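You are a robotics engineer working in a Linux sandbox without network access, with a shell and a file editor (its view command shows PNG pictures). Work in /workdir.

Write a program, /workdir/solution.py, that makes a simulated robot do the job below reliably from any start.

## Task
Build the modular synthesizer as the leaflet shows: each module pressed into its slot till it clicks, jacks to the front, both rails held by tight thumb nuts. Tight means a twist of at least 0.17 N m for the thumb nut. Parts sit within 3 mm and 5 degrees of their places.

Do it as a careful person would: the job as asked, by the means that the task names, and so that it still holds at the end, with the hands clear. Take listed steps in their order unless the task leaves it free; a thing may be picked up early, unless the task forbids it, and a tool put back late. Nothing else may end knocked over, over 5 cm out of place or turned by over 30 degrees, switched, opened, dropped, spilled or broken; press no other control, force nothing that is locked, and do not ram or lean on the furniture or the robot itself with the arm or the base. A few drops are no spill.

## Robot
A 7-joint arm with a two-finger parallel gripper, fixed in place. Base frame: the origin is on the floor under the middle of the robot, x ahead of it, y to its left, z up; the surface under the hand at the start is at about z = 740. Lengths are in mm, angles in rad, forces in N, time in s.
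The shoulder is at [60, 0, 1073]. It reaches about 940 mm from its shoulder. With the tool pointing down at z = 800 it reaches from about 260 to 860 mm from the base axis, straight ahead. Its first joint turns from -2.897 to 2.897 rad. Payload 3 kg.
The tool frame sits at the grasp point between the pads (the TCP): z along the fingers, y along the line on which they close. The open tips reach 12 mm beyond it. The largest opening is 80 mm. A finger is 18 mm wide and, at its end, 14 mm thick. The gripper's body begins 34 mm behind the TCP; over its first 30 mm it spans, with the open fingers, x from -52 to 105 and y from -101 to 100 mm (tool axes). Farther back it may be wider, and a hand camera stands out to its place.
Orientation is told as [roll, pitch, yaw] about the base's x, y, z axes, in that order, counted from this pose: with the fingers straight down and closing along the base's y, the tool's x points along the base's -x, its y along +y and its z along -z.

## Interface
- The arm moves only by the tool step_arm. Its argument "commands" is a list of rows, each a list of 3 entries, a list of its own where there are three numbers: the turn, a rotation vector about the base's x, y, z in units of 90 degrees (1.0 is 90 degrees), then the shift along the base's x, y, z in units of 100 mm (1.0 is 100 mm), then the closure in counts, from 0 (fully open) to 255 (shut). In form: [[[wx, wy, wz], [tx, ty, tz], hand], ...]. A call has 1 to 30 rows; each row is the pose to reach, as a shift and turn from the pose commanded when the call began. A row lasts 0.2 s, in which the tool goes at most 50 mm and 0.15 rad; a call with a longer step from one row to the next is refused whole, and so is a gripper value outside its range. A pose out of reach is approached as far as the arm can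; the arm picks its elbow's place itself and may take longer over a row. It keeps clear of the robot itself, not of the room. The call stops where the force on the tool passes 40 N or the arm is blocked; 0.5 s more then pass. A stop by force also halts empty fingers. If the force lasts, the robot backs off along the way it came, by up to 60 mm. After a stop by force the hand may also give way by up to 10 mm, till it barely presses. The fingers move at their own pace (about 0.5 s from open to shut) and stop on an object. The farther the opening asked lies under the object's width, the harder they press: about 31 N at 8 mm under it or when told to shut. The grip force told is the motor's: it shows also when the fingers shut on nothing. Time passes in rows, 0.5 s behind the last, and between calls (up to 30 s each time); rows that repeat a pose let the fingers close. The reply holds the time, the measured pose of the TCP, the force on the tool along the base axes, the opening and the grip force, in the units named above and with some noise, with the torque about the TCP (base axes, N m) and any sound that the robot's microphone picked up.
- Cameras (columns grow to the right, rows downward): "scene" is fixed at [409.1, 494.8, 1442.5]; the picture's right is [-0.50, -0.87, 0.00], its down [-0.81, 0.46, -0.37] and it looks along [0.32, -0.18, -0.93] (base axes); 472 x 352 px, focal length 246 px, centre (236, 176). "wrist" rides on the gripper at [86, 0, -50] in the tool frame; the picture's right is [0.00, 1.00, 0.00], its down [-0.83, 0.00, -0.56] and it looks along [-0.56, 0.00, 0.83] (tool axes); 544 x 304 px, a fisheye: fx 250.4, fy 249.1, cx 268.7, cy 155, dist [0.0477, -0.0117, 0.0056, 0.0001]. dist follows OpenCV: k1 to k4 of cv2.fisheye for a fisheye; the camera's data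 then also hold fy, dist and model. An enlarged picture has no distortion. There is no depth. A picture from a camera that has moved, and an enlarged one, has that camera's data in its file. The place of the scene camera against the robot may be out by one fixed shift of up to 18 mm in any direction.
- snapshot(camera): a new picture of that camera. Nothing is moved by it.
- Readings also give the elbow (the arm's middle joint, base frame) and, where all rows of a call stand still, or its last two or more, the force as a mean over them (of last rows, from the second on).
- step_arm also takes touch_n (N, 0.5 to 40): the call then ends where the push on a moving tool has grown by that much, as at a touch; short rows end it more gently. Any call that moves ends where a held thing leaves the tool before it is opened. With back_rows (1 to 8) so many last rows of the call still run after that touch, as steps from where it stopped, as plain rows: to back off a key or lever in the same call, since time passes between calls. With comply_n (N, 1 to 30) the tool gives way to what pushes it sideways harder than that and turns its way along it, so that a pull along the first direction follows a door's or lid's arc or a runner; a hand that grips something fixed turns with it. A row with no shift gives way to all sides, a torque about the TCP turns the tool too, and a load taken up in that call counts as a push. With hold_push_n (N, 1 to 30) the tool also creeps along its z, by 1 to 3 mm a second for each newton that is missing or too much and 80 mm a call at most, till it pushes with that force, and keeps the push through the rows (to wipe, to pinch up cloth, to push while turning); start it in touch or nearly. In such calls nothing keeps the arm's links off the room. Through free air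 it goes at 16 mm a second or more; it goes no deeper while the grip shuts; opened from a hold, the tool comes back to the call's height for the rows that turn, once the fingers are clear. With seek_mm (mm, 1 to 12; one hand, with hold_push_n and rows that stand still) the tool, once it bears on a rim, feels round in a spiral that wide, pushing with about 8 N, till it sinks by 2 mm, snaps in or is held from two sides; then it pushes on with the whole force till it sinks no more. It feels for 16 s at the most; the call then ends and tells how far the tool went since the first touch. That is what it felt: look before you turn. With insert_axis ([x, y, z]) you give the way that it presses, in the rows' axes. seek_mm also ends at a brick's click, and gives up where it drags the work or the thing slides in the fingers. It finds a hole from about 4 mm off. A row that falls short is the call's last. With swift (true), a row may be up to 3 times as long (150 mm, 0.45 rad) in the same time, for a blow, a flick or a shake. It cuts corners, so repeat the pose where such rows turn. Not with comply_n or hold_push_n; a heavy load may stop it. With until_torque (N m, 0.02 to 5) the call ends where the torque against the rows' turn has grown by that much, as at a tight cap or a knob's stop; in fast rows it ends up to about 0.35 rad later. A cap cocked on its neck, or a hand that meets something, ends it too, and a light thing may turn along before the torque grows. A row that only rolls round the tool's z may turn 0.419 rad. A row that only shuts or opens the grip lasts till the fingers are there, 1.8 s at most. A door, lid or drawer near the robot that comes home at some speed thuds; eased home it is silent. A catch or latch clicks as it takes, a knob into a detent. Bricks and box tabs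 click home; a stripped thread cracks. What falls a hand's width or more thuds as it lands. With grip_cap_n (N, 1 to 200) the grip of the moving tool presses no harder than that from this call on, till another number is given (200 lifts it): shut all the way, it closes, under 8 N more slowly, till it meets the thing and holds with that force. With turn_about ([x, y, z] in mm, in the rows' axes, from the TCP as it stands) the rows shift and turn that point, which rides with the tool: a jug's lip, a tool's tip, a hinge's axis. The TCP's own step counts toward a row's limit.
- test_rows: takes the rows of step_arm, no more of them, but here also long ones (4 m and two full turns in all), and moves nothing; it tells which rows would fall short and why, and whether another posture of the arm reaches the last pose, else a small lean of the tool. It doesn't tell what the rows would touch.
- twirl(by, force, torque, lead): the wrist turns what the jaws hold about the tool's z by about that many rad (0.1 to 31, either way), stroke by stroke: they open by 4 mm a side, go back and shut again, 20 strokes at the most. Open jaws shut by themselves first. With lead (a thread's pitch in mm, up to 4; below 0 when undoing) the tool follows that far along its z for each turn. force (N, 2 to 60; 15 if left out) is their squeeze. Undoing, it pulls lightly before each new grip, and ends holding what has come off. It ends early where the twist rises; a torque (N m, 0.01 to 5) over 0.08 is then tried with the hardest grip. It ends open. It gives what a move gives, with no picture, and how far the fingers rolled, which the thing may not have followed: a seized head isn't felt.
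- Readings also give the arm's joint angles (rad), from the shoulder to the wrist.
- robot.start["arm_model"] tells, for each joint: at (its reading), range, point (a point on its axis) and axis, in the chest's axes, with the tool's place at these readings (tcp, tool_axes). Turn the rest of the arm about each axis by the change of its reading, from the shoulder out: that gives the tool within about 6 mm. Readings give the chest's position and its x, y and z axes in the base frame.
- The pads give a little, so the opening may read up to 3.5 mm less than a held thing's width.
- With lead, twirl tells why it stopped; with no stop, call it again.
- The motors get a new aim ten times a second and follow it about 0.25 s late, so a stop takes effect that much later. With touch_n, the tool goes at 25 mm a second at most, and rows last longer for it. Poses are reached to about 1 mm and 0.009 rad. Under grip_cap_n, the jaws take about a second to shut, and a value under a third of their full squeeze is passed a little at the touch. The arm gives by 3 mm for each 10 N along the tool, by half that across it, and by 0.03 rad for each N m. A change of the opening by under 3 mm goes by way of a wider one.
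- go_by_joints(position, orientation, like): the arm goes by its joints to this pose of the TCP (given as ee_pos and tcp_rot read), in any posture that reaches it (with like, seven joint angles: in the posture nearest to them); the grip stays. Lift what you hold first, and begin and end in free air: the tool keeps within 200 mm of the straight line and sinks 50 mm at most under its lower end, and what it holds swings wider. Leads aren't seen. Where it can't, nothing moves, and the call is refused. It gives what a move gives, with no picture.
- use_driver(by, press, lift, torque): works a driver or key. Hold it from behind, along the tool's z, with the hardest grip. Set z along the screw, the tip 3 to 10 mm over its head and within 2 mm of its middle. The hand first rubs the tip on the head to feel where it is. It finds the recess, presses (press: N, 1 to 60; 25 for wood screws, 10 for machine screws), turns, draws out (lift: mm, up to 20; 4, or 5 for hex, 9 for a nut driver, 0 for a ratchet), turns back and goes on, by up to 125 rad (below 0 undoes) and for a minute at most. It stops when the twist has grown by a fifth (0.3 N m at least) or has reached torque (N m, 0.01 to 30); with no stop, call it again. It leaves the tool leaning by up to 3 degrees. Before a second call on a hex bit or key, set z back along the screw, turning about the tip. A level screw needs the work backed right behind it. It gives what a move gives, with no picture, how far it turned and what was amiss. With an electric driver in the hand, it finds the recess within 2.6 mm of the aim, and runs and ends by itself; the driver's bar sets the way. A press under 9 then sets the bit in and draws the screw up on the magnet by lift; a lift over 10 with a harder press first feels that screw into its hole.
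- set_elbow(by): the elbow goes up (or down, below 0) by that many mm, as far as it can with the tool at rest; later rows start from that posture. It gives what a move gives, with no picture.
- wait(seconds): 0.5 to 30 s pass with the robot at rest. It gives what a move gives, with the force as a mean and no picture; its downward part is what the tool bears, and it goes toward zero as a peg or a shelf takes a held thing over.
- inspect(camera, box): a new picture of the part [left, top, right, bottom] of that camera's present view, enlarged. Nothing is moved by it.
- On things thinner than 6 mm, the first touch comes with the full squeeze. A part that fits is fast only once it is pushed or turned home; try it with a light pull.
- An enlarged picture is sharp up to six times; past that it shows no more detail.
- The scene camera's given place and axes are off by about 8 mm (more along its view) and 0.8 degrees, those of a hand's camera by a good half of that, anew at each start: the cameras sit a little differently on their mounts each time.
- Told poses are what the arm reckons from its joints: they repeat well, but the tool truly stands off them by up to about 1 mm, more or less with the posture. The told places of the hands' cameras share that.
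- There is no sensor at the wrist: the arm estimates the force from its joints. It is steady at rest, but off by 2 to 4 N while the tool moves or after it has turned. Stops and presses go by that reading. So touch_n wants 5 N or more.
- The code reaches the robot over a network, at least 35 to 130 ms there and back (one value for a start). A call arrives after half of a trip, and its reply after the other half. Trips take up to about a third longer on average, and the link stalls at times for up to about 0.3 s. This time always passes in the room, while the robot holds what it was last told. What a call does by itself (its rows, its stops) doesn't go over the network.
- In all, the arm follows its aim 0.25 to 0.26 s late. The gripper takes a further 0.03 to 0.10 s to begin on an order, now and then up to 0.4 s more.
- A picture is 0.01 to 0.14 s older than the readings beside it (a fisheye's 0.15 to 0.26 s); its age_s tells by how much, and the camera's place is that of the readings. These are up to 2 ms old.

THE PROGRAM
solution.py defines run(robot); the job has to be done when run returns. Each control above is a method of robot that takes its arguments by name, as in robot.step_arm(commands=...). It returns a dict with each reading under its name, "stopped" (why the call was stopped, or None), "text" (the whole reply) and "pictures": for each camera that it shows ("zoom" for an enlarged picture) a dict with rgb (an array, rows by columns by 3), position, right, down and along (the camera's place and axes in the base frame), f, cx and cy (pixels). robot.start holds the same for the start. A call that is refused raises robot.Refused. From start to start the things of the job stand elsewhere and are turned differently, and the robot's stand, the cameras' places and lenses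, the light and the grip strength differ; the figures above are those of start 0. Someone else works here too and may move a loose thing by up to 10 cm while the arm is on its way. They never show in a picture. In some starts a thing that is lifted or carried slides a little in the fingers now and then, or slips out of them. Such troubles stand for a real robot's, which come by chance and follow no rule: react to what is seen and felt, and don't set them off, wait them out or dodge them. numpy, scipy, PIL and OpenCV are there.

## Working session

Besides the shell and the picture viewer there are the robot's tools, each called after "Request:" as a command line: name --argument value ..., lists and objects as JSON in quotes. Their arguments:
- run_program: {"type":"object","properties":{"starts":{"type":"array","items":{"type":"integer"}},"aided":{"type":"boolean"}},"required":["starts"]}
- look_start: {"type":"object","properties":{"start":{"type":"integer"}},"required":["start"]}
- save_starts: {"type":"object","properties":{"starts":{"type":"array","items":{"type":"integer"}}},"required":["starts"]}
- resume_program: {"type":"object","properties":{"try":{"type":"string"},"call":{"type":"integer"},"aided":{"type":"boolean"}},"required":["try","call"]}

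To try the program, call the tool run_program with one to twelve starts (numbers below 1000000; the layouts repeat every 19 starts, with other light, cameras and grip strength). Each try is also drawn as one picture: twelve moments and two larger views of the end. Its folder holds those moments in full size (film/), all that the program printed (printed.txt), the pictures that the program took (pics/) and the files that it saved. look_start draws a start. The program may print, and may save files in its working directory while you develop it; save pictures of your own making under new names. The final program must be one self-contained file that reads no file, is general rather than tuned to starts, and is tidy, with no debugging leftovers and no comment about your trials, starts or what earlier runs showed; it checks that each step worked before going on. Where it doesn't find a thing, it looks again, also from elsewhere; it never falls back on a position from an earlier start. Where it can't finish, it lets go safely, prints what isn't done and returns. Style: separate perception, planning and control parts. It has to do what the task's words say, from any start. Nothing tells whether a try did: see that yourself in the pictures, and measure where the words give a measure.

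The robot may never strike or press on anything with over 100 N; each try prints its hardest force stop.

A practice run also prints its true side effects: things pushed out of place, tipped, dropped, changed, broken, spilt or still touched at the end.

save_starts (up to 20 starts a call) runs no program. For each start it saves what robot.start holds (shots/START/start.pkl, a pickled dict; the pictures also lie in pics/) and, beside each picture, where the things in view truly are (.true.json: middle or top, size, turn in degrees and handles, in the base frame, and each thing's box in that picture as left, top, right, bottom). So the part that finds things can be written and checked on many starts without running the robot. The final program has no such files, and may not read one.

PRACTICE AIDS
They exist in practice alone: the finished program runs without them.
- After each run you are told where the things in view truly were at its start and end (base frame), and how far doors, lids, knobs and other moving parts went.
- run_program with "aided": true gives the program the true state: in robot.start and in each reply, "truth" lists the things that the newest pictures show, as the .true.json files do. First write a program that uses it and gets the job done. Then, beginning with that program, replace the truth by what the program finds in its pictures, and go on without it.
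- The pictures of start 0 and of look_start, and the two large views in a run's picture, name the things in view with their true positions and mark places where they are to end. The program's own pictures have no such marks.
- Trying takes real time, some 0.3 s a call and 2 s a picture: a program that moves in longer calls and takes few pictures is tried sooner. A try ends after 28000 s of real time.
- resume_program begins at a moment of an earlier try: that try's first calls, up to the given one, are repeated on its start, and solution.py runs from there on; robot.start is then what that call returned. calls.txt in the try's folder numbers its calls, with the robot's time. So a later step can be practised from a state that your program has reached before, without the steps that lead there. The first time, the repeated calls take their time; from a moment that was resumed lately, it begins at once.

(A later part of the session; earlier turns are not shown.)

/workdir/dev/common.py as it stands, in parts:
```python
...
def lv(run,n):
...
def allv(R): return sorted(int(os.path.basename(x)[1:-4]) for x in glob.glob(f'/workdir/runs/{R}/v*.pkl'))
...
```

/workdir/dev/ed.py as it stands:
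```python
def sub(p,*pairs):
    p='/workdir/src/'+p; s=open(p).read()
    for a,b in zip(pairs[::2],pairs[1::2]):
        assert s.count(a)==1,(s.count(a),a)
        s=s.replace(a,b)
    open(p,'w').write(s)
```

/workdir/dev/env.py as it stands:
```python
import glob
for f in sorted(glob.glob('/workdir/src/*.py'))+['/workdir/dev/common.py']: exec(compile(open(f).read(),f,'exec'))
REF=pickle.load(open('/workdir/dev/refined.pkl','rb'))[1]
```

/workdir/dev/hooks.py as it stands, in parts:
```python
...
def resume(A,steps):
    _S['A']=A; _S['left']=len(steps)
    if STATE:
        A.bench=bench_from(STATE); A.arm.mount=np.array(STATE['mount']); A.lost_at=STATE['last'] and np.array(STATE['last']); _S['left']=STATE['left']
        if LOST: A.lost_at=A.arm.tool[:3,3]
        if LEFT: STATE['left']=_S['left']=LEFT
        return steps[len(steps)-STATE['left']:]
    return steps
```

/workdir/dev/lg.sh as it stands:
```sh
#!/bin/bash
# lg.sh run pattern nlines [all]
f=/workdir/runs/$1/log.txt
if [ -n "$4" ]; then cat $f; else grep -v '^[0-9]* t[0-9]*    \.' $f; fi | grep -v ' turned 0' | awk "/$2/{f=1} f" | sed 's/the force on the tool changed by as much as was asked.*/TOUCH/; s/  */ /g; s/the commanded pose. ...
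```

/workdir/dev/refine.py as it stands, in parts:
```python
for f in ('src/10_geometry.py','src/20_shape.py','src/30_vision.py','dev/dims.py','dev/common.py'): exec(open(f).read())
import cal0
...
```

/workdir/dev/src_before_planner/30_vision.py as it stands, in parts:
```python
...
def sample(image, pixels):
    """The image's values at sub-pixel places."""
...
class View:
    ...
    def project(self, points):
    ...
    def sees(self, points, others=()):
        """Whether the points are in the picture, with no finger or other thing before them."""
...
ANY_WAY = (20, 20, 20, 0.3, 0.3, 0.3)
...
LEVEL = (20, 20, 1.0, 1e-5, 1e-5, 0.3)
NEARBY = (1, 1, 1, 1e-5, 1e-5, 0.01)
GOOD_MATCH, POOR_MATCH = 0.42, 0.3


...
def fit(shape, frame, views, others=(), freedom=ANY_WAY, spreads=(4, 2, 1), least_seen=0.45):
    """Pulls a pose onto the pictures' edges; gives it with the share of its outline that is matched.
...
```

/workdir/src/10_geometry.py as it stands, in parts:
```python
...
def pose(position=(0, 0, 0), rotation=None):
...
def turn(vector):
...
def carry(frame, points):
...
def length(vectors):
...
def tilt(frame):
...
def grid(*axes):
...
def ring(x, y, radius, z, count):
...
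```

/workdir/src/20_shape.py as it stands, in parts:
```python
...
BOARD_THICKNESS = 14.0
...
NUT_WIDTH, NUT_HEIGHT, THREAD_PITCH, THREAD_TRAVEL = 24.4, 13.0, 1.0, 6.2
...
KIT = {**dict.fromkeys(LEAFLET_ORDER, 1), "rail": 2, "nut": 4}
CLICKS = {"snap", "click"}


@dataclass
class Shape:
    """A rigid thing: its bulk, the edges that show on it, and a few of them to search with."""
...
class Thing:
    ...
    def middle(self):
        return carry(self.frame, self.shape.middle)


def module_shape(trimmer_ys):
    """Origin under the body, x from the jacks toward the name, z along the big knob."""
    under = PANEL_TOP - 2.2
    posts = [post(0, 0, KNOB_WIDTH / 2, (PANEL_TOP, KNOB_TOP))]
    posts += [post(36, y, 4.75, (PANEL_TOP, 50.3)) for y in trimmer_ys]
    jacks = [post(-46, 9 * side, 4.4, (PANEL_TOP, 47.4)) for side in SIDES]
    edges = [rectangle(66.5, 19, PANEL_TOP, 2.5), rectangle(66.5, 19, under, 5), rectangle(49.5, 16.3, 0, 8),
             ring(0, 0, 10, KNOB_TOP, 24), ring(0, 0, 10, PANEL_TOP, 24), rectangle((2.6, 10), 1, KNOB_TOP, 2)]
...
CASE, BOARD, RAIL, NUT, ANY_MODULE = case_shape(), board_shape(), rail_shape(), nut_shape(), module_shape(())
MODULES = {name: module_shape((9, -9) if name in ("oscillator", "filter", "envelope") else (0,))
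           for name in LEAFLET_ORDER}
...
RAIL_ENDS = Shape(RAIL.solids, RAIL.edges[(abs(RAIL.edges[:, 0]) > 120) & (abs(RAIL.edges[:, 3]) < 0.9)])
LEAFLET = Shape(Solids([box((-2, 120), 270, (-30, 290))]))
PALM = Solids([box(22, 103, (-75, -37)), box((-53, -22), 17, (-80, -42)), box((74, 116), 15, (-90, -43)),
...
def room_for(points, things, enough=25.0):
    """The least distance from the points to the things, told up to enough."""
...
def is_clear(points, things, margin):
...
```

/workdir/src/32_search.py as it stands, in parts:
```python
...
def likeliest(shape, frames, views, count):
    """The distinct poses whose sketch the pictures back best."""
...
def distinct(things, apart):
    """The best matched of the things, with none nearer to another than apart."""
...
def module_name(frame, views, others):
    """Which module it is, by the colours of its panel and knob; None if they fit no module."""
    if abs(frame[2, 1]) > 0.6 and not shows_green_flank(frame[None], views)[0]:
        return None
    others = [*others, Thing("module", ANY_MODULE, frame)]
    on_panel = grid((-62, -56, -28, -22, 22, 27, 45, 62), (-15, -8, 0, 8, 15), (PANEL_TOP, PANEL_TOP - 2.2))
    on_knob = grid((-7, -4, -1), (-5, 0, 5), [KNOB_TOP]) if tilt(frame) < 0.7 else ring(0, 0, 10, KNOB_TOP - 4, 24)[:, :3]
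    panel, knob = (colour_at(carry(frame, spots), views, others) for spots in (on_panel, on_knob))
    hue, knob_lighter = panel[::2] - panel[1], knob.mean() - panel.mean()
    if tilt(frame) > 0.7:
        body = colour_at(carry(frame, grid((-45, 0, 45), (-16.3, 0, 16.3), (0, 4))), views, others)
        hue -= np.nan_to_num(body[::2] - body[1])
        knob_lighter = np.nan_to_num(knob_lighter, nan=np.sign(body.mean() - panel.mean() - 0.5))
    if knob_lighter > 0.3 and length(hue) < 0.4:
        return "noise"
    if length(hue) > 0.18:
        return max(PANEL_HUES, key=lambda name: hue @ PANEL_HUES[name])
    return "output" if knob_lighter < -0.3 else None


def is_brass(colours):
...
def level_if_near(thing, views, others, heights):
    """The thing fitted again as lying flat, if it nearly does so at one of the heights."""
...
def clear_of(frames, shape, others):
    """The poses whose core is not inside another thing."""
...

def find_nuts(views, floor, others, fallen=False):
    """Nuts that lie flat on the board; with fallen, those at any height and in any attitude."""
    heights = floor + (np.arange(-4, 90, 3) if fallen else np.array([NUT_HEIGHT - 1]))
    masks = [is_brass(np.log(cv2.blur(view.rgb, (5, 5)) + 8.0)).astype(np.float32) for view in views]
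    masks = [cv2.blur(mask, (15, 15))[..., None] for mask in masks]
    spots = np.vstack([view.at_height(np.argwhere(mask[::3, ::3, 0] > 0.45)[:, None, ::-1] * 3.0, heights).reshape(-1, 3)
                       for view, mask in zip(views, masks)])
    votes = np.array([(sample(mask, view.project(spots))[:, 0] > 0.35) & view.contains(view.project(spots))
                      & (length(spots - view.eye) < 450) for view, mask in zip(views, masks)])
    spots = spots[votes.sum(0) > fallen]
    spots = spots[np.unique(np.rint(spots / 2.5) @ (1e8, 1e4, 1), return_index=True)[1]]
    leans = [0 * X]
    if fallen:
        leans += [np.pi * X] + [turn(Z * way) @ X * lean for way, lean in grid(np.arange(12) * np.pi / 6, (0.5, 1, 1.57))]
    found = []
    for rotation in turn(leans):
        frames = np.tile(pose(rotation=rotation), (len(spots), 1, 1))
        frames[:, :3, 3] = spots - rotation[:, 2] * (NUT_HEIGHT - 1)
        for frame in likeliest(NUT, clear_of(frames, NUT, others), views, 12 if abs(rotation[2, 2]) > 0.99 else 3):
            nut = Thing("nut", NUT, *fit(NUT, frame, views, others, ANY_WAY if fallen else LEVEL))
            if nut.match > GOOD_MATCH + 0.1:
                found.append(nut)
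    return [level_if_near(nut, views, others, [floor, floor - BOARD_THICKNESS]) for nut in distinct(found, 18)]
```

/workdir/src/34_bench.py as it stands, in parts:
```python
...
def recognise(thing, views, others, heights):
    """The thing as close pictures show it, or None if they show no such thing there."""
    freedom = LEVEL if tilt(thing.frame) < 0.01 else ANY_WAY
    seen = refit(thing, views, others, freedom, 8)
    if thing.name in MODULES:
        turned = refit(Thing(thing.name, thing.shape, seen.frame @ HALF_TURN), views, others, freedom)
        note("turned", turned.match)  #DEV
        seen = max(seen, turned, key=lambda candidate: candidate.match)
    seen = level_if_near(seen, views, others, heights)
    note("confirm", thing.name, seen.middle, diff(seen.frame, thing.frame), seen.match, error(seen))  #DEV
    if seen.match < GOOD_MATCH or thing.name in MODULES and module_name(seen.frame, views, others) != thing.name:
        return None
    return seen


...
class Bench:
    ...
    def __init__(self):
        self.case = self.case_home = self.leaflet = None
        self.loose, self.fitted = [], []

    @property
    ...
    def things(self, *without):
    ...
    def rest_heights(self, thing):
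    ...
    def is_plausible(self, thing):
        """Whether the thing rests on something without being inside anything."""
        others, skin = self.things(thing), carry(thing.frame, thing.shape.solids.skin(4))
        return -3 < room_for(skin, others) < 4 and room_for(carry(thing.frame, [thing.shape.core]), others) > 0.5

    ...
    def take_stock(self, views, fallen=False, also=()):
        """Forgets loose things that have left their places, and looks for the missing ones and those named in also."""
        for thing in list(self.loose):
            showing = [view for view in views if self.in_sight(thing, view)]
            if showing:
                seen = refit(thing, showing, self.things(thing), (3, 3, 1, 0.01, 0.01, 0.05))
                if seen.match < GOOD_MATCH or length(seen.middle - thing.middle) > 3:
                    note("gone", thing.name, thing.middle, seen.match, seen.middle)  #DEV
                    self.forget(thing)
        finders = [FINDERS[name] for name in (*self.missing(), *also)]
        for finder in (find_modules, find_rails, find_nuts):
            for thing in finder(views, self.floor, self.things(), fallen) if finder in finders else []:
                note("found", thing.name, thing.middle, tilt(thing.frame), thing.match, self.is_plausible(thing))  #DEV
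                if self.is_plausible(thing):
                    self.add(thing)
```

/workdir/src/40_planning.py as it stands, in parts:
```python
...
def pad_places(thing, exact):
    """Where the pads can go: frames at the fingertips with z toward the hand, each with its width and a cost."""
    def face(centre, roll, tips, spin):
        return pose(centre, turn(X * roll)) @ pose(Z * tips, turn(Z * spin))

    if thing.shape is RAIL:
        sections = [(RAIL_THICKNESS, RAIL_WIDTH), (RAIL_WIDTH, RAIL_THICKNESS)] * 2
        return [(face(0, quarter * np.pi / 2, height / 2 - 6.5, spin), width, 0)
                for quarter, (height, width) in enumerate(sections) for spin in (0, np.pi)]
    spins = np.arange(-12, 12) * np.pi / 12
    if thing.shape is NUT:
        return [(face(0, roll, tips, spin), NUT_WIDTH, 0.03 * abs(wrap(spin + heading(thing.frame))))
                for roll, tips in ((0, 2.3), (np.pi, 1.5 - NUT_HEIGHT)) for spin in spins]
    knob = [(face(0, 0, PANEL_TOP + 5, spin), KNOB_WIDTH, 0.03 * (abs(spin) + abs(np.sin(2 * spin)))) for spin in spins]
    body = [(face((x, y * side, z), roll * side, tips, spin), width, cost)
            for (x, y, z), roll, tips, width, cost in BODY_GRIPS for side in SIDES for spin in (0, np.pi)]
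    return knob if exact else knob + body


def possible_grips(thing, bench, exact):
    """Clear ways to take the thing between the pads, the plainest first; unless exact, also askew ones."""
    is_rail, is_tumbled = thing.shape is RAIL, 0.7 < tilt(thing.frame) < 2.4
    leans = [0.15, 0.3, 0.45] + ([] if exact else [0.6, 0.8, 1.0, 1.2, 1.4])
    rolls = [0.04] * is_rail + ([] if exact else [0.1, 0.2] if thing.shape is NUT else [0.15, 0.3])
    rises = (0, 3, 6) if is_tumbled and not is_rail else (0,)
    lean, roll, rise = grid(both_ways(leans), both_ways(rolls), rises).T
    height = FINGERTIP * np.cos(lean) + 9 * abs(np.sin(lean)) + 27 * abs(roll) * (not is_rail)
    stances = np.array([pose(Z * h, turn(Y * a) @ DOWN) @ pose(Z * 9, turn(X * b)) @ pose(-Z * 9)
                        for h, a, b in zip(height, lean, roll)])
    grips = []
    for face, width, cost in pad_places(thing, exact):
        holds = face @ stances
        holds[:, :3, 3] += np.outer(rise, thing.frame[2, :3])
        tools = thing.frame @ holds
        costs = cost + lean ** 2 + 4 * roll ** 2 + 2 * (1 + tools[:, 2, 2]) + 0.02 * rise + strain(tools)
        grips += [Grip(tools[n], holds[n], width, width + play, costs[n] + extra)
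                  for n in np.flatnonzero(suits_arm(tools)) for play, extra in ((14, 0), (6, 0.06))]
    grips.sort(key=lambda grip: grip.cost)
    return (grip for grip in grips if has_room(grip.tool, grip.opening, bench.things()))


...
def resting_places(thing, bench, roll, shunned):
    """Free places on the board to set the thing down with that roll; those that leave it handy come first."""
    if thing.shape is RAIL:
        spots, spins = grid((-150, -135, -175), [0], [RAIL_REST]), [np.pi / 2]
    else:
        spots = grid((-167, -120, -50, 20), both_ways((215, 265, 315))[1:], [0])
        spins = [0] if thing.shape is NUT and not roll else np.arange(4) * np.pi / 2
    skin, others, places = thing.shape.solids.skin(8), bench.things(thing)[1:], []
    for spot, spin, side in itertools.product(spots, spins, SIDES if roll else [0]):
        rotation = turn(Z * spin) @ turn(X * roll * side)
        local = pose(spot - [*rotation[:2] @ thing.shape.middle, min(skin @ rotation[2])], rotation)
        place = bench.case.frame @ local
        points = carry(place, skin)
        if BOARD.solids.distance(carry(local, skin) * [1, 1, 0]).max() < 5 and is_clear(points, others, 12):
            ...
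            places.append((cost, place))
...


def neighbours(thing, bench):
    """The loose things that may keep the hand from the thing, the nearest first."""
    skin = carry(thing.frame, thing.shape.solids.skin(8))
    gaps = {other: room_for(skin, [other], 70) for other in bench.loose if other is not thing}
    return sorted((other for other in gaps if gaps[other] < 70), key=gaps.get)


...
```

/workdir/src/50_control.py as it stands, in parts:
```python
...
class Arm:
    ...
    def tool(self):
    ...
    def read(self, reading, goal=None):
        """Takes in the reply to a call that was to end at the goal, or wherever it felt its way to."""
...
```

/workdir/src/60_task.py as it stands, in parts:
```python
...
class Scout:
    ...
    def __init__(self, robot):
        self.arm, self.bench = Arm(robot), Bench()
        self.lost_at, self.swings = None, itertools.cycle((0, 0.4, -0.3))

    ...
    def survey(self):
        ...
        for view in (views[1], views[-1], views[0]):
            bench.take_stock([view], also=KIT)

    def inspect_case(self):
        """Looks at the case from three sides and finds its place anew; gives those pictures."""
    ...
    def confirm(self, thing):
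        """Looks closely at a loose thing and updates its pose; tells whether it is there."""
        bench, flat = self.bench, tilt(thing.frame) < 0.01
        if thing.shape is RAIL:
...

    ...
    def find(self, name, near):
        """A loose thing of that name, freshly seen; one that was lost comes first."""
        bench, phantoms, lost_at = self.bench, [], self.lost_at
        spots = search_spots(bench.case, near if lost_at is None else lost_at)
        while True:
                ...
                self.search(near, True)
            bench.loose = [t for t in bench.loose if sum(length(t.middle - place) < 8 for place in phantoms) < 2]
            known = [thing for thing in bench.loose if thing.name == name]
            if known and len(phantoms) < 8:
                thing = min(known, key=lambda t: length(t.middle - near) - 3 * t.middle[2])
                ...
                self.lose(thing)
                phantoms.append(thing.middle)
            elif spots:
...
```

```bash
cd /workdir && cat > /tmp/e4.py <<'EOF'
exec(open('/workdir/dev/ed.py').read())
sub('20_shape.py','''LEAFLET = Shape''','''NUT_COLLAR = Shape(NUT.solids, np.vstack([ring(0, 0, 6.5, z, 24) for z in (0, 4)]))
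LEAFLET = Shape''',
'''        return carry(self.frame, self.shape.middle)
''','''        return carry(self.frame, self.shape.middle)

    @property
    def is_well_matched(self):
        """A tumbled nut shows fewer of its edges than other things do."""
        return self.match > GOOD_MATCH - 0.07 * (self.name == "nut" and tilt(self.frame) > TUMBLED)

    def skin(self, spacing=4):
        return carry(self.frame, self.shape.solids.skin(spacing))
''',
'''CLICKS = {"snap", "click"}
''','''CLICKS = {"snap", "click"}
GOOD_MATCH, POOR_MATCH = 0.42, 0.3
TUMBLED = 0.7
''')
sub('30_vision.py','GOOD_MATCH, POOR_MATCH = 0.42, 0.3\n','')
s=open('/workdir/src/32_search.py').read()
a=s.index('    leans = [0 * X]')
s=s[:a]+'''    leans = [turn(Z * way) @ X * lean for way, lean in grid(np.arange(12) * np.pi / 6, (0.5, 1, 1.57)) if fallen]
    found = []
    for rotation in turn([0 * X, *leans]):
        frames = np.tile(pose(rotation=rotation), (len(spots), 1, 1))
        frames[:, :3, 3] = spots - rotation[:, 2] * (NUT_HEIGHT - 1)
        for frame in likeliest(NUT, clear_of(frames, NUT, others), views, 12 if rotation[2, 2] == 1 else 3):
            nut = Thing("nut", NUT, *fit(NUT, frame, views, others, ANY_WAY if fallen else LEVEL))
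            if nut.is_well_matched and (nut.match > GOOD_MATCH + 0.1 or tilt(nut.frame) > TUMBLED):
                found.append(nut)
    nuts = [right_way_up(nut, views, others) for nut in distinct(found, 18)]
    return [level_if_near(nut, views, others, [floor, floor - BOARD_THICKNESS]) for nut in nuts]
'''
s=s.replace('''def find_nuts(''','''def right_way_up(nut, views, others):
    """A nut that seems upright lies upside down if it seems sunk in its support and a collar shows on top."""
    flipped = nut.frame @ pose(Z * (NUT_HEIGHT + 4), turn(X * np.pi))
    collar = fit(NUT_COLLAR, flipped, views, others, np.multiply(NEARBY, 0.3), (2, 1), 0.2)[1]
    if len(views) > 1 and tilt(nut.frame) < TUMBLED and collar - 0.05 * room_for(nut.skin(), others, 0) > 0.25:
        return Thing("nut", NUT, *fit(NUT, flipped, views, others, NEARBY, (2, 1)))
    return nut


def find_nuts(''').replace('tilt(frame) < 0.7','tilt(frame) < TUMBLED').replace('tilt(frame) > 0.7','tilt(frame) > TUMBLED')
open('/workdir/src/32_search.py','w').write(s)
sub('40_planning.py','0.7 < tilt(thing.frame) < 2.4','TUMBLED < tilt(thing.frame) < np.pi - TUMBLED',
'''    skin = carry(thing.frame, thing.shape.solids.skin(8))
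    gaps = {other: room_for(skin, [other], 70)''','''    gaps = {other: room_for(thing.skin(8), [other], 70)''')
sub('34_bench.py','''    seen = level_if_near(seen''','''    if thing.shape is NUT:
        seen = right_way_up(seen, views, others)
    seen = level_if_near(seen''',
'''    if seen.match < GOOD_MATCH or thing.name in MODULES and module_name(seen.frame, views, others) != thing.name:
        return None
    return seen
''','''    is_another = thing.name in MODULES and module_name(seen.frame, views, others) != thing.name
    return seen if seen.is_well_matched and not is_another else None
''',
'if seen.match < GOOD_MATCH or length','if not seen.is_well_matched or length',
'''        others, skin = self.things(thing), carry(thing.frame, thing.shape.solids.skin(4))
        return -3 < room_for(skin, others) < 4 and room_for(carry(thing.frame, [thing.shape.core]), others) > 0.5''',
'''        others, core = self.things(thing), carry(thing.frame, [thing.shape.core])
        return -3 < room_for(thing.skin(), others) < 4 and is_clear(core, others, 0.5)''')
sub('60_task.py','''        self.lost_at, self.swings = None, itertools''','''        self.laid_out, self.lost_at, self.swings = [], None, itertools''',
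'''            bench.take_stock([view], also=KIT)
''','''            bench.take_stock([view], also=KIT)
        self.laid_out = list(bench.loose)
''',
'''        """Looks closely at a loose thing and updates its pose; tells whether it is there."""
        bench, flat = self.bench, tilt(thing.frame) < 0.01''','''        """Looks closely at a loose thing, from several sides if it has strayed; tells whether it is there."""
        bench, flat = self.bench, thing in self.laid_out and tilt(thing.frame) < 0.01''')
EOF
python3 /tmp/e4.py; sed -i 's/A.bench=bench_from(STATE); /A.bench=bench_from(STATE); A.laid_out=list(A.bench.loose); /' dev/hooks.py
cat > /tmp/v.py <<'EOF'
exec(open('/workdir/dev/env.py').read())
for R,ns,cs in (('035_start106',allv('035_start106')[1:5],None),('034_start106',allv('034_start106')[-8:-4],allv('034_start106')[-4:]),('036_start106',allv('036_start106')[-8:-4],allv('036_start106')[-4:])):
    vs=[lv(R,n) for n in ns]; b=vs[0].bench; b.loose=[]; t0=time.time(); b.take_stock(vs,True); print(R,time.time()-t0)
    if cs:
        vs=[lv(R,n) for n in cs]; th=min(b.loose,key=lambda t:length(t.middle-vs[0].tool[:3,3])); r=recognise(th,vs,b.things(th),b.rest_heights(th)); print(tilt(r.frame))
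for R,ns in (('029_start97',(141,144,147,150)),('029_start98',(70,73,76,79)),('029_start99',(42,45,48,51)),('029_start101',(111,114,117,120)),('029_start102',(42,45,48,51))):
    vs=[lv(R,n) for n in ns]; b=vs[0].bench; b.loose=[t for t in b.loose if t.name!='nut']; t0=time.time()
    print(R,[(t.middle,round(tilt(t.frame),1),round(t.match,2),b.is_plausible(t)) for t in find_nuts(vs,b.floor,b.things(),True)],time.time()-t0)
EOF
python3 /tmp/v.py | sed 's/np.float64//g; s/np\.//g; s/array//g'
```

```text
found nut [745.26 -59.49 759.57] 0.0 0.67 True
found nut [611.58 -80.77 766.85] 1.56 0.42 True
035_start106 34.48222613334656
found nut [745.28 -59.41 759.56] 0.0 0.71 True
found nut [611.67 -80.95 766.23] 1.57 0.41 True
034_start106 31.550437450408936
confirm nut [611.69 -81.06 766.44] [-0.05 -0.11  0.14  0.63  0.02 -0.62] 0.49 
1.5613509811760056
found nut [747.   -59.26 761.79] 3.12 0.5 True
found nut [ 507.71 -103.78  759.08] 3.06 0.54 True
found nut [563.11 122.94 753.74] 0.96 0.59 False
found nut [ 775.14 -180.99  805.24] 1.88 0.47 False
036_start106 26.361817359924316
confirm nut [ 508.37 -103.76  760.4 ] [-0.31 -0.37  1.3   3.43 -8.57  0.45] 0.51 
3.0292307633692626
029_start97 [(([ 648.8 , -279.24,  826.32]), (0.7), (0.69), False), (([ 672.37, -251.05,  804.6 ]), (0.8), (0.4), False)] 5.456923484802246
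029_start98 [(([582.92, 537.84, 785.9 ]), (1.5), (0.74), False_), (([694.34, 459.98, 759.49]), (0.0), (0.66), True), (([689.24, 538.02, 759.56]), (0.0), (0.66), True), (([626.4 , 537.82, 785.75]), (1.5), (0.65), False_), (([643.1 , 520.67, 784.79]), (1.2), (0.64), True)] 26.856994152069092
029_start99 [(([ 745.7 , -110.11,  760.25]), (0.0), (0.69), True), (([745.59, -40.07, 760.04]), (0.0), (0.66), True), (([860.98, 140.75, 807.93]), (1.9), (0.52), False_)] 7.427621603012085
029_start101 [(([694.9 , 481.88, 758.16]), (0.0), (0.68), True), (([694.9 , 411.67, 758.2 ]), (0.0), (0.66), True)] 18.787243127822876
029_start102 [(([748.  , -59.47, 760.64]), (0.0), (0.75), True), (([ 744.11, -109.21,  760.73]), (0.0), (0.73), True), (([598.84,  44.52, 753.29]), (1.5), (0.55), False_), (([624.77,  13.5 , 759.48]), (1.3), (0.53), False_), (([744.69,  16.02, 754.97]), (1.2), (0.53), False_), (([599.69,  36.34, 774.64]), (1.5), (0.47), True), (([533.37,  68.66, 758.97]), (1.2), (0.47), False_), (([825.65,  98.45, 832.05]), (1.7), (0.36), False_), (([808.3 , -12.89, 826.42]), (1.5), (0.36), False)] 21.68391513824463
```

```bash
cd /workdir && cat > /tmp/v.py <<'EOF'
exec(open('/workdir/dev/env.py').read())
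def stats(nut,views,others):
    inner=carry(nut.frame,np.vstack([ring(0,0,9,z,12)[:,:3] for z in (6,11)])); a=[];o=[]
    for v in views:
        br=lambda P:is_brass(np.log(sample(v.rgb,v.project(P))+8.0))
        s=v.sees(inner,others); a+=list(br(inner)[s])
        outer=nut.middle+ring(0,0,18,0,24)[:,:3]@v.frame[:3,:3].T
        if s.mean()>.3:o+=list(br(outer))
    return len(a)/24,np.mean(a),np.mean(o)
for R,ns in (('035_start106',allv('035_start106')[1:5]),('036_start106',allv('036_start106')[-8:-4]),('029_start97',(141,144,147,150)),('029_start98',(70,73,76,79)),('029_start99',(42,45,48,51)),('029_start101',(111,114,117,120)),('029_start102',(42,45,48,51))):
    vs=[lv(R,n) for n in ns]; b=vs[0].bench; b.loose=[t for t in b.loose if t.name!='nut']; t0=time.time()
    for t in find_nuts(vs,b.floor,b.things(),True): print(R,t.middle,np.array([tilt(t.frame),t.match]),b.is_plausible(t),np.array(stats(t,vs,b.things())),min([length(t.middle-x['centre']) for x in vs[0].truth+vs[1].truth+vs[3].truth if 'nut' in x['name']]+[99])<5)
EOF
python3 /tmp/v.py 2>&1 | grep -v Warn
```

```text
  return _methods._mean(a, axis=axis, dtype=dtype,
  ret = ret.dtype.type(ret / rcount)
035_start106 [745.26 -59.49 759.57] [0.   0.67] True [4. 1. 0.] True
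035_start106 [611.58 -80.77 766.85] [1.56 0.42] True [4.   0.95 0.  ] True
036_start106 [747.   -59.26 761.79] [3.12 0.5 ] True [4.   0.99 0.  ] True
036_start106 [ 507.71 -103.78  759.08] [3.06 0.54] True [4.   0.78 0.  ] True
036_start106 [563.11 122.94 753.74] [0.96 0.59] False [0.5  0.67  nan] False
036_start106 [ 775.14 -180.99  805.24] [1.88 0.47] False [1.25 0.9  0.62] False
029_start97 [ 648.8  -279.24  826.32] [0.72 0.69] False [1.   0.21 0.38] False
029_start97 [ 672.37 -251.05  804.6 ] [0.75 0.4 ] False [2.58 0.79 0.5 ] False
029_start98 [582.92 537.84 785.9 ] [1.55 0.74] False [ 0. nan nan] False
029_start98 [694.34 459.98 759.49] [0.   0.66] True [4.   0.99 0.  ] True
029_start98 [689.24 538.02 759.56] [0.   0.66] True [4.   1.   0.09] True
029_start98 [626.4  537.82 785.75] [1.55 0.65] False [ 0. nan nan] False
029_start98 [643.1  520.67 784.79] [1.23 0.64] True [ 0. nan nan] False
029_start99 [ 745.7  -110.11  760.25] [0.   0.69] True [3.42 0.99 0.1 ] True
029_start99 [745.59 -40.07 760.04] [0.   0.66] True [4. 1. 0.] True
029_start99 [860.98 140.75 807.93] [1.9  0.52] False [ 0. nan nan] False
029_start101 [694.9  481.88 758.16] [0.   0.68] True [4.   1.   0.06] True
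029_start101 [694.9  411.67 758.2 ] [0.   0.66] True [4. 1. 0.] True
029_start102 [748.   -59.47 760.64] [0.   0.75] True [4.   0.99 0.  ] True
029_start102 [ 744.11 -109.21  760.73] [0.   0.73] True [4.   0.99 0.  ] True
029_start102 [598.84  44.52 753.29] [1.53 0.55] False [ 0. nan nan] False
029_start102 [624.77  13.5  759.48] [1.34 0.53] False [1.96 0.66 0.01] False
029_start102 [744.69  16.02 754.97] [1.24 0.53] False [1.12 0.96 0.  ] False
029_start102 [599.69  36.34 774.64] [1.53 0.47] True [4.   0.47 0.01] False
029_start102 [533.37  68.66 758.97] [1.19 0.47] False [2.17 0.73 0.04] False
029_start102 [825.65  98.45 832.05] [1.69 0.36] False [1.33 0.31 0.  ] False
029_start102 [808.3  -12.89 826.42] [1.51 0.36] False [4.   0.22 0.19] False
```

```bash
cd /workdir && cat > /tmp/e5.py <<'EOF'
exec(open('/workdir/dev/ed.py').read())
s=open('/workdir/src/32_search.py').read()
a=s.index('def right_way_up'); b=s.index('def find_nuts')
s=s[:a]+'''def right_way_up(nut, views, others):
    """A flat nut lies upside down if, taken as upright, it is sunk in its support and a collar shows on top."""
    flip = pose(Z * (NUT_HEIGHT + 4), turn(X * np.pi))
    if tilt(nut.frame @ flip) < TUMBLED:
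        nut = Thing("nut", NUT, *fit(NUT, nut.frame @ flip, views, others))
    collar = fit(NUT_COLLAR, nut.frame @ flip, views, others, np.multiply(NEARBY, 0.3), (2, 1), 0.2)[1]
    if len(views) > 1 and tilt(nut.frame) < TUMBLED and collar - 0.05 * room_for(nut.skin(), others, 0) > 0.25:
        return Thing("nut", NUT, nut.frame @ flip, nut.match)
    return nut


def shows_brass(nut, views, others):
    """Whether enough of the nut is in view, and is brass."""
    points = carry(nut.frame, np.vstack([ring(0, 0, 9, z, 12)[:, :3] for z in (6, 11)]))
    colours = np.vstack([sample(view.rgb, view.project(points))[view.sees(points, others)] for view in views])
    return len(colours) > 0.38 * len(points) * len(views) and is_brass(np.log(colours + 8.0)).mean() > 0.55


'''+s[b:]
open('/workdir/src/32_search.py','w').write(s)
sub('32_search.py','''            if nut.is_well_matched and (nut.match > GOOD_MATCH + 0.1 or tilt(nut.frame) > TUMBLED):
''','''            is_likely = nut.is_well_matched if tilt(nut.frame) > TUMBLED else nut.match > GOOD_MATCH + 0.1
            if is_likely and (not fallen or shows_brass(nut, views, others)):
''')
sub('34_bench.py','''        self.loose, self.fitted = [], []
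''','''        self.loose, self.fitted, self.phantoms = [], [], []
''','''        """Whether the thing rests on something without being inside anything."""
        others, core = self.things(thing), carry(thing.frame, [thing.shape.core])
        return -3''','''        """Whether the thing rests on something without being inside anything, and has not proved false twice."""
        others, core = self.things(thing), carry(thing.frame, [thing.shape.core])
        refuted = sum(length(thing.middle - t.middle) < 8 and thing.frame[:, 2] @ t.frame[:, 2] > 0.9 for t in self.phantoms)
        return refuted < 2 and -3''')
sub('60_task.py','''        bench, phantoms, lost_at = self.bench, [], self.lost_at
''','''        bench, lost_at = self.bench, self.lost_at
        bench.phantoms = []
''','''            bench.loose = [t for t in bench.loose if sum(length(t.middle - place) < 8 for place in phantoms) < 2]
''','','len(phantoms) < 8','len(bench.phantoms) < 8','phantoms.append(thing.middle)','bench.phantoms.append(thing)')
EOF
python3 /tmp/e5.py; python3 dev/build.py state=runs/036_start106/v342.pkl left=5 lost=1 limit=600
```

```text
1894 lines
```

Request:
resume_program --try "036_start106" --call 342 --aided true

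```text
start 106: the program ran to its end; ended at 1244 s after 306 calls; force stops 0; side effects: none; picture: runs/037_start106/film.png
truly, at the start (base frame, mm): clamp rail middle [556.0, 210.0, 766.0], turned -90.0 degrees; clamp rail middle [508.0, 210.0, 766.0], turned -90.0 degrees; oscillator module middle [630.0, -55.0, 786.0], turned -90.0 degrees; noise module middle [630.0, 540.0, 786.0], turned -90.0 degrees; filter module middle [630.0, 475.0, 786.0], turned -90.0 degrees; envelope module middle [630.0, 410.0, 786.0], turned -90.0 degrees; delay module middle [630.0, -120.0, 786.0], turned -90.0 degrees; output module middle [630.0, 10.0, 786.0], turned -90.0 degrees; thumb nut middle [735.0, 463.0, 760.0], turned -120.0 degrees; thumb nut middle [745.0, 410.0, 760.0], turned -90.0 degrees; thumb nut middle [739.0, 28.0, 760.0], turned 129.0 degrees; thumb nut middle [745.0, -60.0, 760.0], turned -90.0 degrees
truly, at the end (base frame, mm): clamp rail middle [748.0, 210.0, 811.0], turned -90.0 degrees; clamp rail middle [616.0, 210.0, 811.0], turned -90.0 degrees; oscillator module middle [682.0, 307.0, 794.0], turned -90.0 degrees; noise module middle [682.0, 268.0, 794.0], turned -90.0 degrees; filter module middle [682.0, 229.0, 794.0], turned -90.0 degrees; envelope module middle [681.0, 190.0, 794.0], turned -90.0 degrees; delay module middle [681.0, 151.0, 794.0], turned -90.0 degrees; output module middle [681.0, 112.0, 794.0], turned -90.0 degrees; thumb nut middle [616.0, 338.0, 821.0], turned -150.0 degrees; thumb nut middle [615.0, 82.0, 821.0], turned -17.0 degrees; thumb nut middle [748.0, 338.0, 821.0], turned 153.0 degrees; thumb nut middle [747.0, 82.0, 821.0], turned -117.0 degrees; module case middle [682.0, 210.0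, 790.0], turned -90.0 degrees; grey kit board middle [630.0, 210.0, 753.0], turned -90.0 degrees; synthesizer leaflet middle [918.0, 216.0, 873.0], turned -89.0 degrees
The synthesizer is built.
```

```bash
cd /workdir && W=150 dev/lg.sh 037_start106 '' 120 | grep -v unreach
```

```text
344 t0 ===== back left nut
347 t466 found nut [ 508.52 -103.48 760.19] 0.0 0.75 True
358 t476 found nut [ 506.95 -102.87 762.62] 0.94 0.4 False
358 t476 found nut [597.24 84.52 764.05] 1.35 0.39 False
358 t476 found nut [ 734.6 -216.52 774.11] 0.95 0.35 False
370 t519 confirm nut [ 507.87 -103.56 761.4 ] [ -0.65 -0.08 14.2 -180. -0.01 0. ] 0.54 | err [-0.13 0.44 1.4 ] yaw -73.0 tilt 180
370 t519 found nut [745.14 -59.77 763.93] 3.14 0.81 False
371 t519 take nut [ 507.87 -103.56 771.12 0. 0. -0.45] 38.4 0.4
374 t553 still [-0.63 -0.14 -0.84 -0.04 0.07 0. ] 0.61
379 t561 held nut [-0.28 0.44 -1.24 0.07 -0.01 -0.84] 0.66 | err [ 1.29 0.23 -0.8 ] yaw -85.0 tilt 108
387 t570 found nut [744.94 -60.05 760.03] 0.0 0.71 False
399 t583 found nut [ 637.11 -100.8 766.22] 1.59 0.52 True
399 t583 found nut [736.3 55.79 771.16] 0.81 0.37 True
411 t625 confirm nut [ 636.72 -101.13 767.01] [-0.39 -0.2 0.48 0.02 2.74 1.2 ] 0.49 | err [ 0.72 -0.13 0.01] yaw -90.0 tilt 90
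411 t625 gone nut [736.3 55.79 771.16] 0.3 [735.18 53.18 770.63]
412 t625 take nut [ 626.11 -101.28 770.34 3.16 0.01 -0.74] 38.4 1.29
416 t641 still [-0.93 1.23 0.47 -0.01 0.1 -0.29] 0.65
422 t651 held nut [ 1.01 0.6 0.18 -1.68 0.24 -0.29] 0.68 | err [0.86 0.46 0.42] yaw 180.0 tilt 19
430 t664 found nut [745.19 -59.27 759.96] 0.0 0.78 False
430 t664 found nut [561.09 -5.32 760.27] 0.0 0.74 True
454 t719 confirm nut [561.31 -5.65 760.98] [ 0.21 -0.32 0.71 0. -0. -0.05] 0.63 | err [0.31 0.35 0.98] yaw -180.0 tilt 0
454 t719 found nut [745.44 -60.07 763.96] 3.14 0.81 False
455 t719 take nut [561.31 -5.65 768.78 -0. 0. -0. ] 38.4 0.0
458 t724 still [-0.99 -0.07 0.77 -0.03 0.06 -0. ] 0.65
463 t733 held nut [-0.26 -0.08 -0. 0.35 -1.12 -0.02] 0.77 | err [-0.38 -0.4 0.47] yaw -180.0 tilt 1
463 t733 case [682.35 210.34 754.06] [ 0.36 -0.4 0.57 0. -0. 0.04] 0.65 | err [0.35 0.34 0.46] yaw -90.0 tilt 0
468 t739 sits nut [-0.15 -0.05 0.45 0. -0. -0. ] 0.67 [] | err [-0.05 0.42 0.81] yaw -180.0 tilt 0
470 t744 nut [1.7 0.42 6.27] 0.69 | err [1.41 0.64 0.64] yaw -180.0 tilt 0
489 t835 nut [1.27 0.61 1.34] 0.66 | err [1.98 0.83 1.72] yaw 153.0 tilt 0
489 t835 ===== front left nut
494 t842 confirm nut [734.59 463.44 760.73] [-0.65 0.39 0.45 0. -0. 0.01] 0.7 | err [-0.41 0.44 0.73] yaw -120.0 tilt 0
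495 t842 take nut [734.59 463.44 769.74 0.52 0.08 -0.13] 38.4 0.16
498 t847 still [-0.73 -1.09 0.94 -0.11 0.19 -0. ] 0.7
503 t855 held nut [ 0.36 -0.39 0.58 0.06 0.37 -0. ] 0.79 | err [-0.56 -0.22 0.11] yaw -120.0 tilt 0
503 t855 case [683.05 210.16 753.58] [ 1.06 -0.58 0.09 0. -0. -0.06] 0.69 | err [ 1.05 0.16 -0.02] yaw -90.0 tilt 0
505 t858 SEEK 5.03
509 t867 sits nut [-0.65 0.37 0.05 0. -0. 0. ] 0.7 [] | err [ 0.37 0.52 -0.07] yaw -122.0 tilt 0
511 t871 nut [0.88 1.37 6.74] 0.74 | err [1.03 1.16 1.14] yaw -122.0 tilt 0
530 t961 nut [1.05 1.51 0.86] 0.68 | err [1.21 1.3 1.26] yaw -150.0 tilt 0
530 t961 ===== back right nut
535 t968 confirm nut [745.22 -60.13 760.6 ] [-0.1 -0.47 0.13 -0. -0. 0.01] 0.71 | err [ 0.22 -0.13 0.6 ] yaw -90.0 tilt 0
536 t968 take nut [745.22 -60.13 768.4 0. -0. -0. ] 38.4 0.0
539 t972 still [-1.19 0.27 0.61 -0.12 0.05 -0. ] 0.72
544 t980 held nut [-0.03 0.12 0.29 -0.01 -0.77 0.01] 0.66 | err [0.07 0.22 0.89] yaw -90.0 tilt 0
544 t980 case [682.2 210.46 754.04] [ 0.21 -0.28 0.55 -0. -0. -0.05] 0.69 | err [0.2 0.46 0.44] yaw -90.0 tilt 0
549 t985 sits nut [-0.44 0.01 0.14 0. -0. 0. ] 0.69 [] | err [-0.17 0.51 0.48] yaw -90.0 tilt 0
551 t990 nut [1.45 0.16 6.59] 0.69 | err [1.48 0.63 1.09] yaw -90.0 tilt 0
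570 t1079 nut [ 1.65 -0.55 0.93] 0.67 | err [ 1.68 -0.08 1.42] yaw -117.0 tilt 0
570 t1079 ===== front right nut
587 t1096 found nut [623.29 528.71 760.57] 0.0 0.6 True
599 t1107 confirm nut [622.34 528.63 760.66] [-0.95 -0.09 0.1 -0. -0. 0.02] 0.59 | err [-0.66 0.63 0.66] yaw 13.0 tilt 0
600 t1107 take nut [622.34 528.63 768.46 0. -0. -0. ] 38.4 0.0
603 t1112 still [-1.21 -0.53 1.46 0.04 0.14 -0. ] 0.66
609 t1122 held nut [-0.59 0.12 0.83 -0.04 -0.13 -0. ] 0.73 | err [-0.57 0.11 0.69] yaw 13.0 tilt 0
609 t1122 case [682.73 210.37 753.39] [ 0.74 -0.37 -0.1 0. 0. 0.03] 0.67 | err [ 0.73 0.37 -0.21] yaw -90.0 tilt 0
611 t1126 SEEK 5.4
615 t1133 sits nut [-0.9 -0.06 0.63 0. -0. 0. ] 0.71 [] | err [0.07 0.18 0.32] yaw 14.0 tilt 0
617 t1138 nut [1.52 0.54 6.34] 0.74 | err [1.18 0.77 0.64] yaw 14.0 tilt 0
636 t1228 nut [0.8 0.22 0.78] 0.69 | err [1.47 0.44 1.07] yaw -17.0 tilt 0
636 t1228 ===== final check
647 t1239 located [681.62 210.59 753.41] [-0.37 -0.15 -0.07 0. 0. -0.18] 0.66
647 t1239 sits oscillator [-0.04 0.13 0.03 -0. 0. -0.08] 0.73 [] | err [-0.25 1.22 -0.66] yaw -90.0 tilt 0
647 t1239 sits noise [-0.21 -0.46 0.84 0. -0. -0.06] 0.66 [] | err [-0.48 0.62 0.16] yaw -90.0 tilt 0
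647 t1239 sits filter [-0.14 0.03 0.33 0. -0. -0.05] 0.77 [] | err [-0.49 1.12 -0.36] yaw -90.0 tilt 0
647 t1239 sits envelope [-0.09 0.31 0.14 0. -0. 0.04] 0.68 [] | err [ 0.49 1.39 -0.55] yaw -90.0 tilt 0
647 t1239 sits delay [-0.01 -0.43 0.19 -0. -0. -0.04] 0.69 [] | err [ 0.51 0.65 -0.5 ] yaw -90.0 tilt 0
647 t1239 sits output [ 0.07 -0.13 0.1 -0. -0. 0.05] 0.75 [] | err [ 0.52 0.96 -0.59] yaw -90.0 tilt 0
647 t1239 sits rail [-0.21 0.34 -0.16 -0. -0. 0.04] 0.47 [ 0.19 21.7 0.49 -0.97 0.34 10.39] | err [-0.59 0.81 -1.15] yaw -90.0 tilt 0
647 t1239 sits rail [ 0.03 -0. -0.01 -0. -0. -0.02] 0.72 [ 0.7 0.31 0.71 -0.38 0.55 12.19] | err [-0.35 0.7 -1. ] yaw -90.0 tilt 0
647 t1239 sits nut [ 0.03 0.2 -0.19 -0. 0. -0. ] 0.62 [] | err [-0.51 0.42 -0.46] yaw 153.0 tilt 0
647 t1239 sits nut [ 0.83 0.09 -0.43 0. 0. 0. ] 0.65 [] | err [-0.19 0.44 -0.19] yaw -150.0 tilt 0
647 t1239 sits nut [-0.02 0.34 -0.21 0. 0. 0. ] 0.52 [] | err [ 0.14 0.78 -0.34] yaw -117.0 tilt 0
647 t1239 sits nut [ 0.96 0.39 -0.4 -0. 0. 0. ] 0.63 [] | err [ 0.06 1.07 -0.08] yaw -17.0 tilt 0
```

```bash
cd /workdir && for r in 025_start105 024_start98; do grep -a -A25 "SETBACK the part" runs/$r/log.txt | grep -av '^[0-9]* t[0-9]*    \.' | head -1 >/dev/null; W=150 dev/lg.sh $r 'SETBACK the part' 12; done; W=150 dev/lg.sh 029_start100 'DROP rail' 40 | grep -v unreach
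```

```text
194 t265 SETBACK the part has slipped out of the fingers
196 t268 ===== back rail
200 t274 found rail [553.03 160.38 765.09] 0.0 0.89 True
203 t276 confirm rail [552.98 160.7 765.28] [-0.05 0.32 0.19 -0. -0. -0.04] 0.91 | err [-0.02 0.7 -0.72] yaw -90.0 tilt 0
203 t276 case [682.19 160.76 753.25] [ 0.51 0.09 -0.09 0. 0. -0.06] 0.73 | err [ 0.19 0.76 -0.35] yaw -90.0 tilt 0
204 t276 take rail [552.62 160.7 774.77 1.57 0. -0.04] 30.0 0.01
207 t282 still [-0.28 -0.39 1.18 -0.23 0.58 -0.04] 0.74
220 t301 sits rail [-0.13 0.31 0.14 0. -0. -0.01] 0.63 | err [ 0.06 1.04 -1.01] yaw -90.0 tilt 0
220 t301 case [682.39 161.1 753.48] [ 0.7 0.43 0.14 0. 0. -0.18] 0.72 | err [ 0.39 1.1 -0.12] yaw -90.0 tilt 0
220 t301 ===== front rail
223 t303 confirm rail [507.94 160.3 765.37] [-0.2 -0.64 -0.04 0. -0. 0.01] 0.91 | err [-0.06 0.3 -0.63] yaw -90.0 tilt 0
223 t303 case [682.15 160.18 753.18] [ 0.46 -0.48 -0.17 0. 0. -0.1 ] 0.72 | err [ 0.15 0.18 -0.42] yaw -90.0 tilt 0
203 t277 SETBACK the part has slipped out of the fingers
205 t280 RESYNC [-2.14 0.94 0.65 0. 0. 0. ]
206 t281 ===== front rail
210 t287 found rail [456.73 260.52 765.02] 0.0 0.89 True
210 t287 found rail [440.54 270.85 765.51] 0.0 0.58 True
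213 t289 confirm rail [456.7 260.33 765.19] [-0.04 -0.19 0.18 -0. 0. -0.07] 0.9 | err [-0.3 0.33 -0.81] yaw -90.0 tilt 0
213 t289 case [631.51 260.52 753.37] [-0.2 -0.13 -0.08 0. 0. 0.02] 0.62
213 t289 SETBACK the hand cannot get at the rail
214 t293 ===== front rail
217 t294 confirm rail [438.62 267.1 765.39] [-1.92 -3.74 -0.12 0. -0. -0.42] 0.49 | err [-18.38 7.1 -0.61] yaw -90.0 tilt 0
217 t294 case [631.8 260.79 753.36] [ 0.29 0.27 -0.01 0. 0. -0.04] 0.66
218 t294 take rail [438.62 267.1 774.89 1.57 -0. 0. ] 30.0 0.0
348 t474 DROP rail call 348 row 11 -> [47. -2. 61.] yaw -90.0 tilt 29
348 t474 SETBACK dropped
350 t476 ===== back rail
365 t492 found rail [729.42 -89.66 812.64] 0.43 0.68 True
365 t492 found rail [822.84 10.06 742.28] 1.17 0.55 False
374 t513 confirm rail [729.52 -89.21 812.33] [ 0.1 0.45 -0.31 -0.23 -0.9 -0.02] 0.66 | err [ 0.52 0.79 -1.67] yaw -90.0 tilt 29
374 t513 case [682.23 -88.38 752.82] [ 0.03 0.02 -0. -0. 0. -0.02] 0.68 | err [ 0.23 0.62 -0.78] yaw -90.0 tilt 0
375 t513 take rail [731.21 -89.28 822.85 -1.52 -0.14 0.11] 30.0 0.41
378 t519 still [ 0.11 -0.13 0.68 0.04 1.81 0.14] 0.68
390 t538 confirm rail [547.07 -88.97 765.11] [-0.16 -0.36 0.29 -0. -0. 2.52] 0.89 | err [ 0.07 1.03 -0.89] yaw -88.0 tilt 0
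390 t538 case [682.85 -88.08 753.07] [0.65 0.31 0.25 0. 0. 0.07] 0.73 | err [ 0.85 0.92 -0.53] yaw -90.0 tilt 0
391 t538 take rail [546.71 -88.99 774.6 -1.53 0. -0.04] 30.0 0.01
394 t545 still [-0.13 -0.46 -0.07 -0.02 -0. 0.07] 0.83
413 t570 located [682.57 -88.62 752.84] [ 0.36 -0.22 0.02 0. 0. 0.01] 0.71
413 t570 sits rail [ 0.25 0.3 -0.07 0. -0. -0.03] 0.56 [0.61 0.51 0.2 ] | err [-0.18 0.83 -1.63] yaw -90.0 tilt 0
413 t570 SETBACK the rail does not lie in its place
414 t574 ===== back rail
423 t583 located [682.42 -88.64 753.14] [-0.14 -0.03 0.29 -0. 0. -0.01] 0.64
437 t599 found rail [749.69 -88.4 808.91] 0.07 0.77 True
437 t599 found rail [823.72 -69.67 736.22] 0.97 0.56 False
437 t599 found rail [828.77 -74.17 723.4 ] 1.19 0.48 False
446 t620 confirm rail [749.32 -88.07 809.4 ] [-0.37 0.32 0.49 0.01 -1.43 -0.01] 0.81 | err [ 0.32 0.93 -1.6 ] yaw -90.0 tilt 0
446 t620 case [682.62 -88.41 753.18] [ 0.19 0.24 0.05 0. -0. -0.02] 0.71 | err [ 0.62 0.59 -0.42] yaw -90.0 tilt 0
455 t630 located [682.63 -88.61 753.12] [ 0.21 0.03 -0.02 0. -0. 0.04] 0.69
455 t630 sits rail [ 0.52 0.28 -0.23 -0. -0. 0.09] 0.51 [0.58 0.55 0.21] | err [ 0.15 0.84 -1.51] yaw -90.0 tilt 0
455 t630 SETBACK the rail does not lie in its place
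456 t634 ===== back rail
470 t647 found rail [749.48 -88.06 809. ] 0.07 0.77 True
470 t647 found rail [826.5 48.08 740.1 ] 1.13 0.63 False
470 t647 found rail [810.19 15.57 757.58] 1.21 0.5 True
470 t647 found rail [609.73 -86.96 804.25] 1.18 0.47 False
479 t665 confirm rail [750.04 -87.78 809.22] [ 0.56 0.28 0.22 -0.48 -7.53 -0.08] 0.8 | err [ 1.04 1.22 -1.78] yaw -90.0 tilt 0
479 t665 case [682.58 -88.39 753.75] [-0.05 0.22 0.63 -0. 0. -0.01] 0.71 | err [0.58 0.61 0.15] yaw -90.0 tilt 0
480 t665 take rail [750.79 -87.68 818.67 -1.57 -0.01 0.09] 22.0 0.43
483 t672 still [ 0.61 0.83 4.06 2.15 0.8 -0.23] 0.63
501 t698 confirm rail [550.94 -88.98 764.51] [ 3.36 -0.25 -5.23 -0.1 21.99 0.34] 0.76 | err [ 0.94 0.02 -1.49] yaw -90.0 tilt 0
501 t698 case [683.65 -88.67 752.12] [ 1.02 -0.06 -0.99 -0. -0. -0.04] 0.65 | err [ 0.65 0.33 -1.48] yaw -90.0 tilt 0
502 t698 take rail [548.33 -89. 773.65 -1.56 0. -0.28] 22.0 0.14
505 t704 still [ 0.43 -0.77 -1.37 -0.85 -0.14 -0.13] 0.72
511 t715 SEEK 13.46
```

```bash
cd /workdir && python3 - <<'EOF'
exec(open('/workdir/dev/ed.py').read())
sub('40_planning.py','(-150, -135, -175)','(-150, -120, -180)')
EOF
sed -i 's/^DROP=.*/DROP=dict(module=0.45,rail=0.7,nut=0.6); QUICK=True/' dev/drop.py; python3 dev/build.py extra=dev/drop.py limit=1300
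```

```text
1917 lines
```

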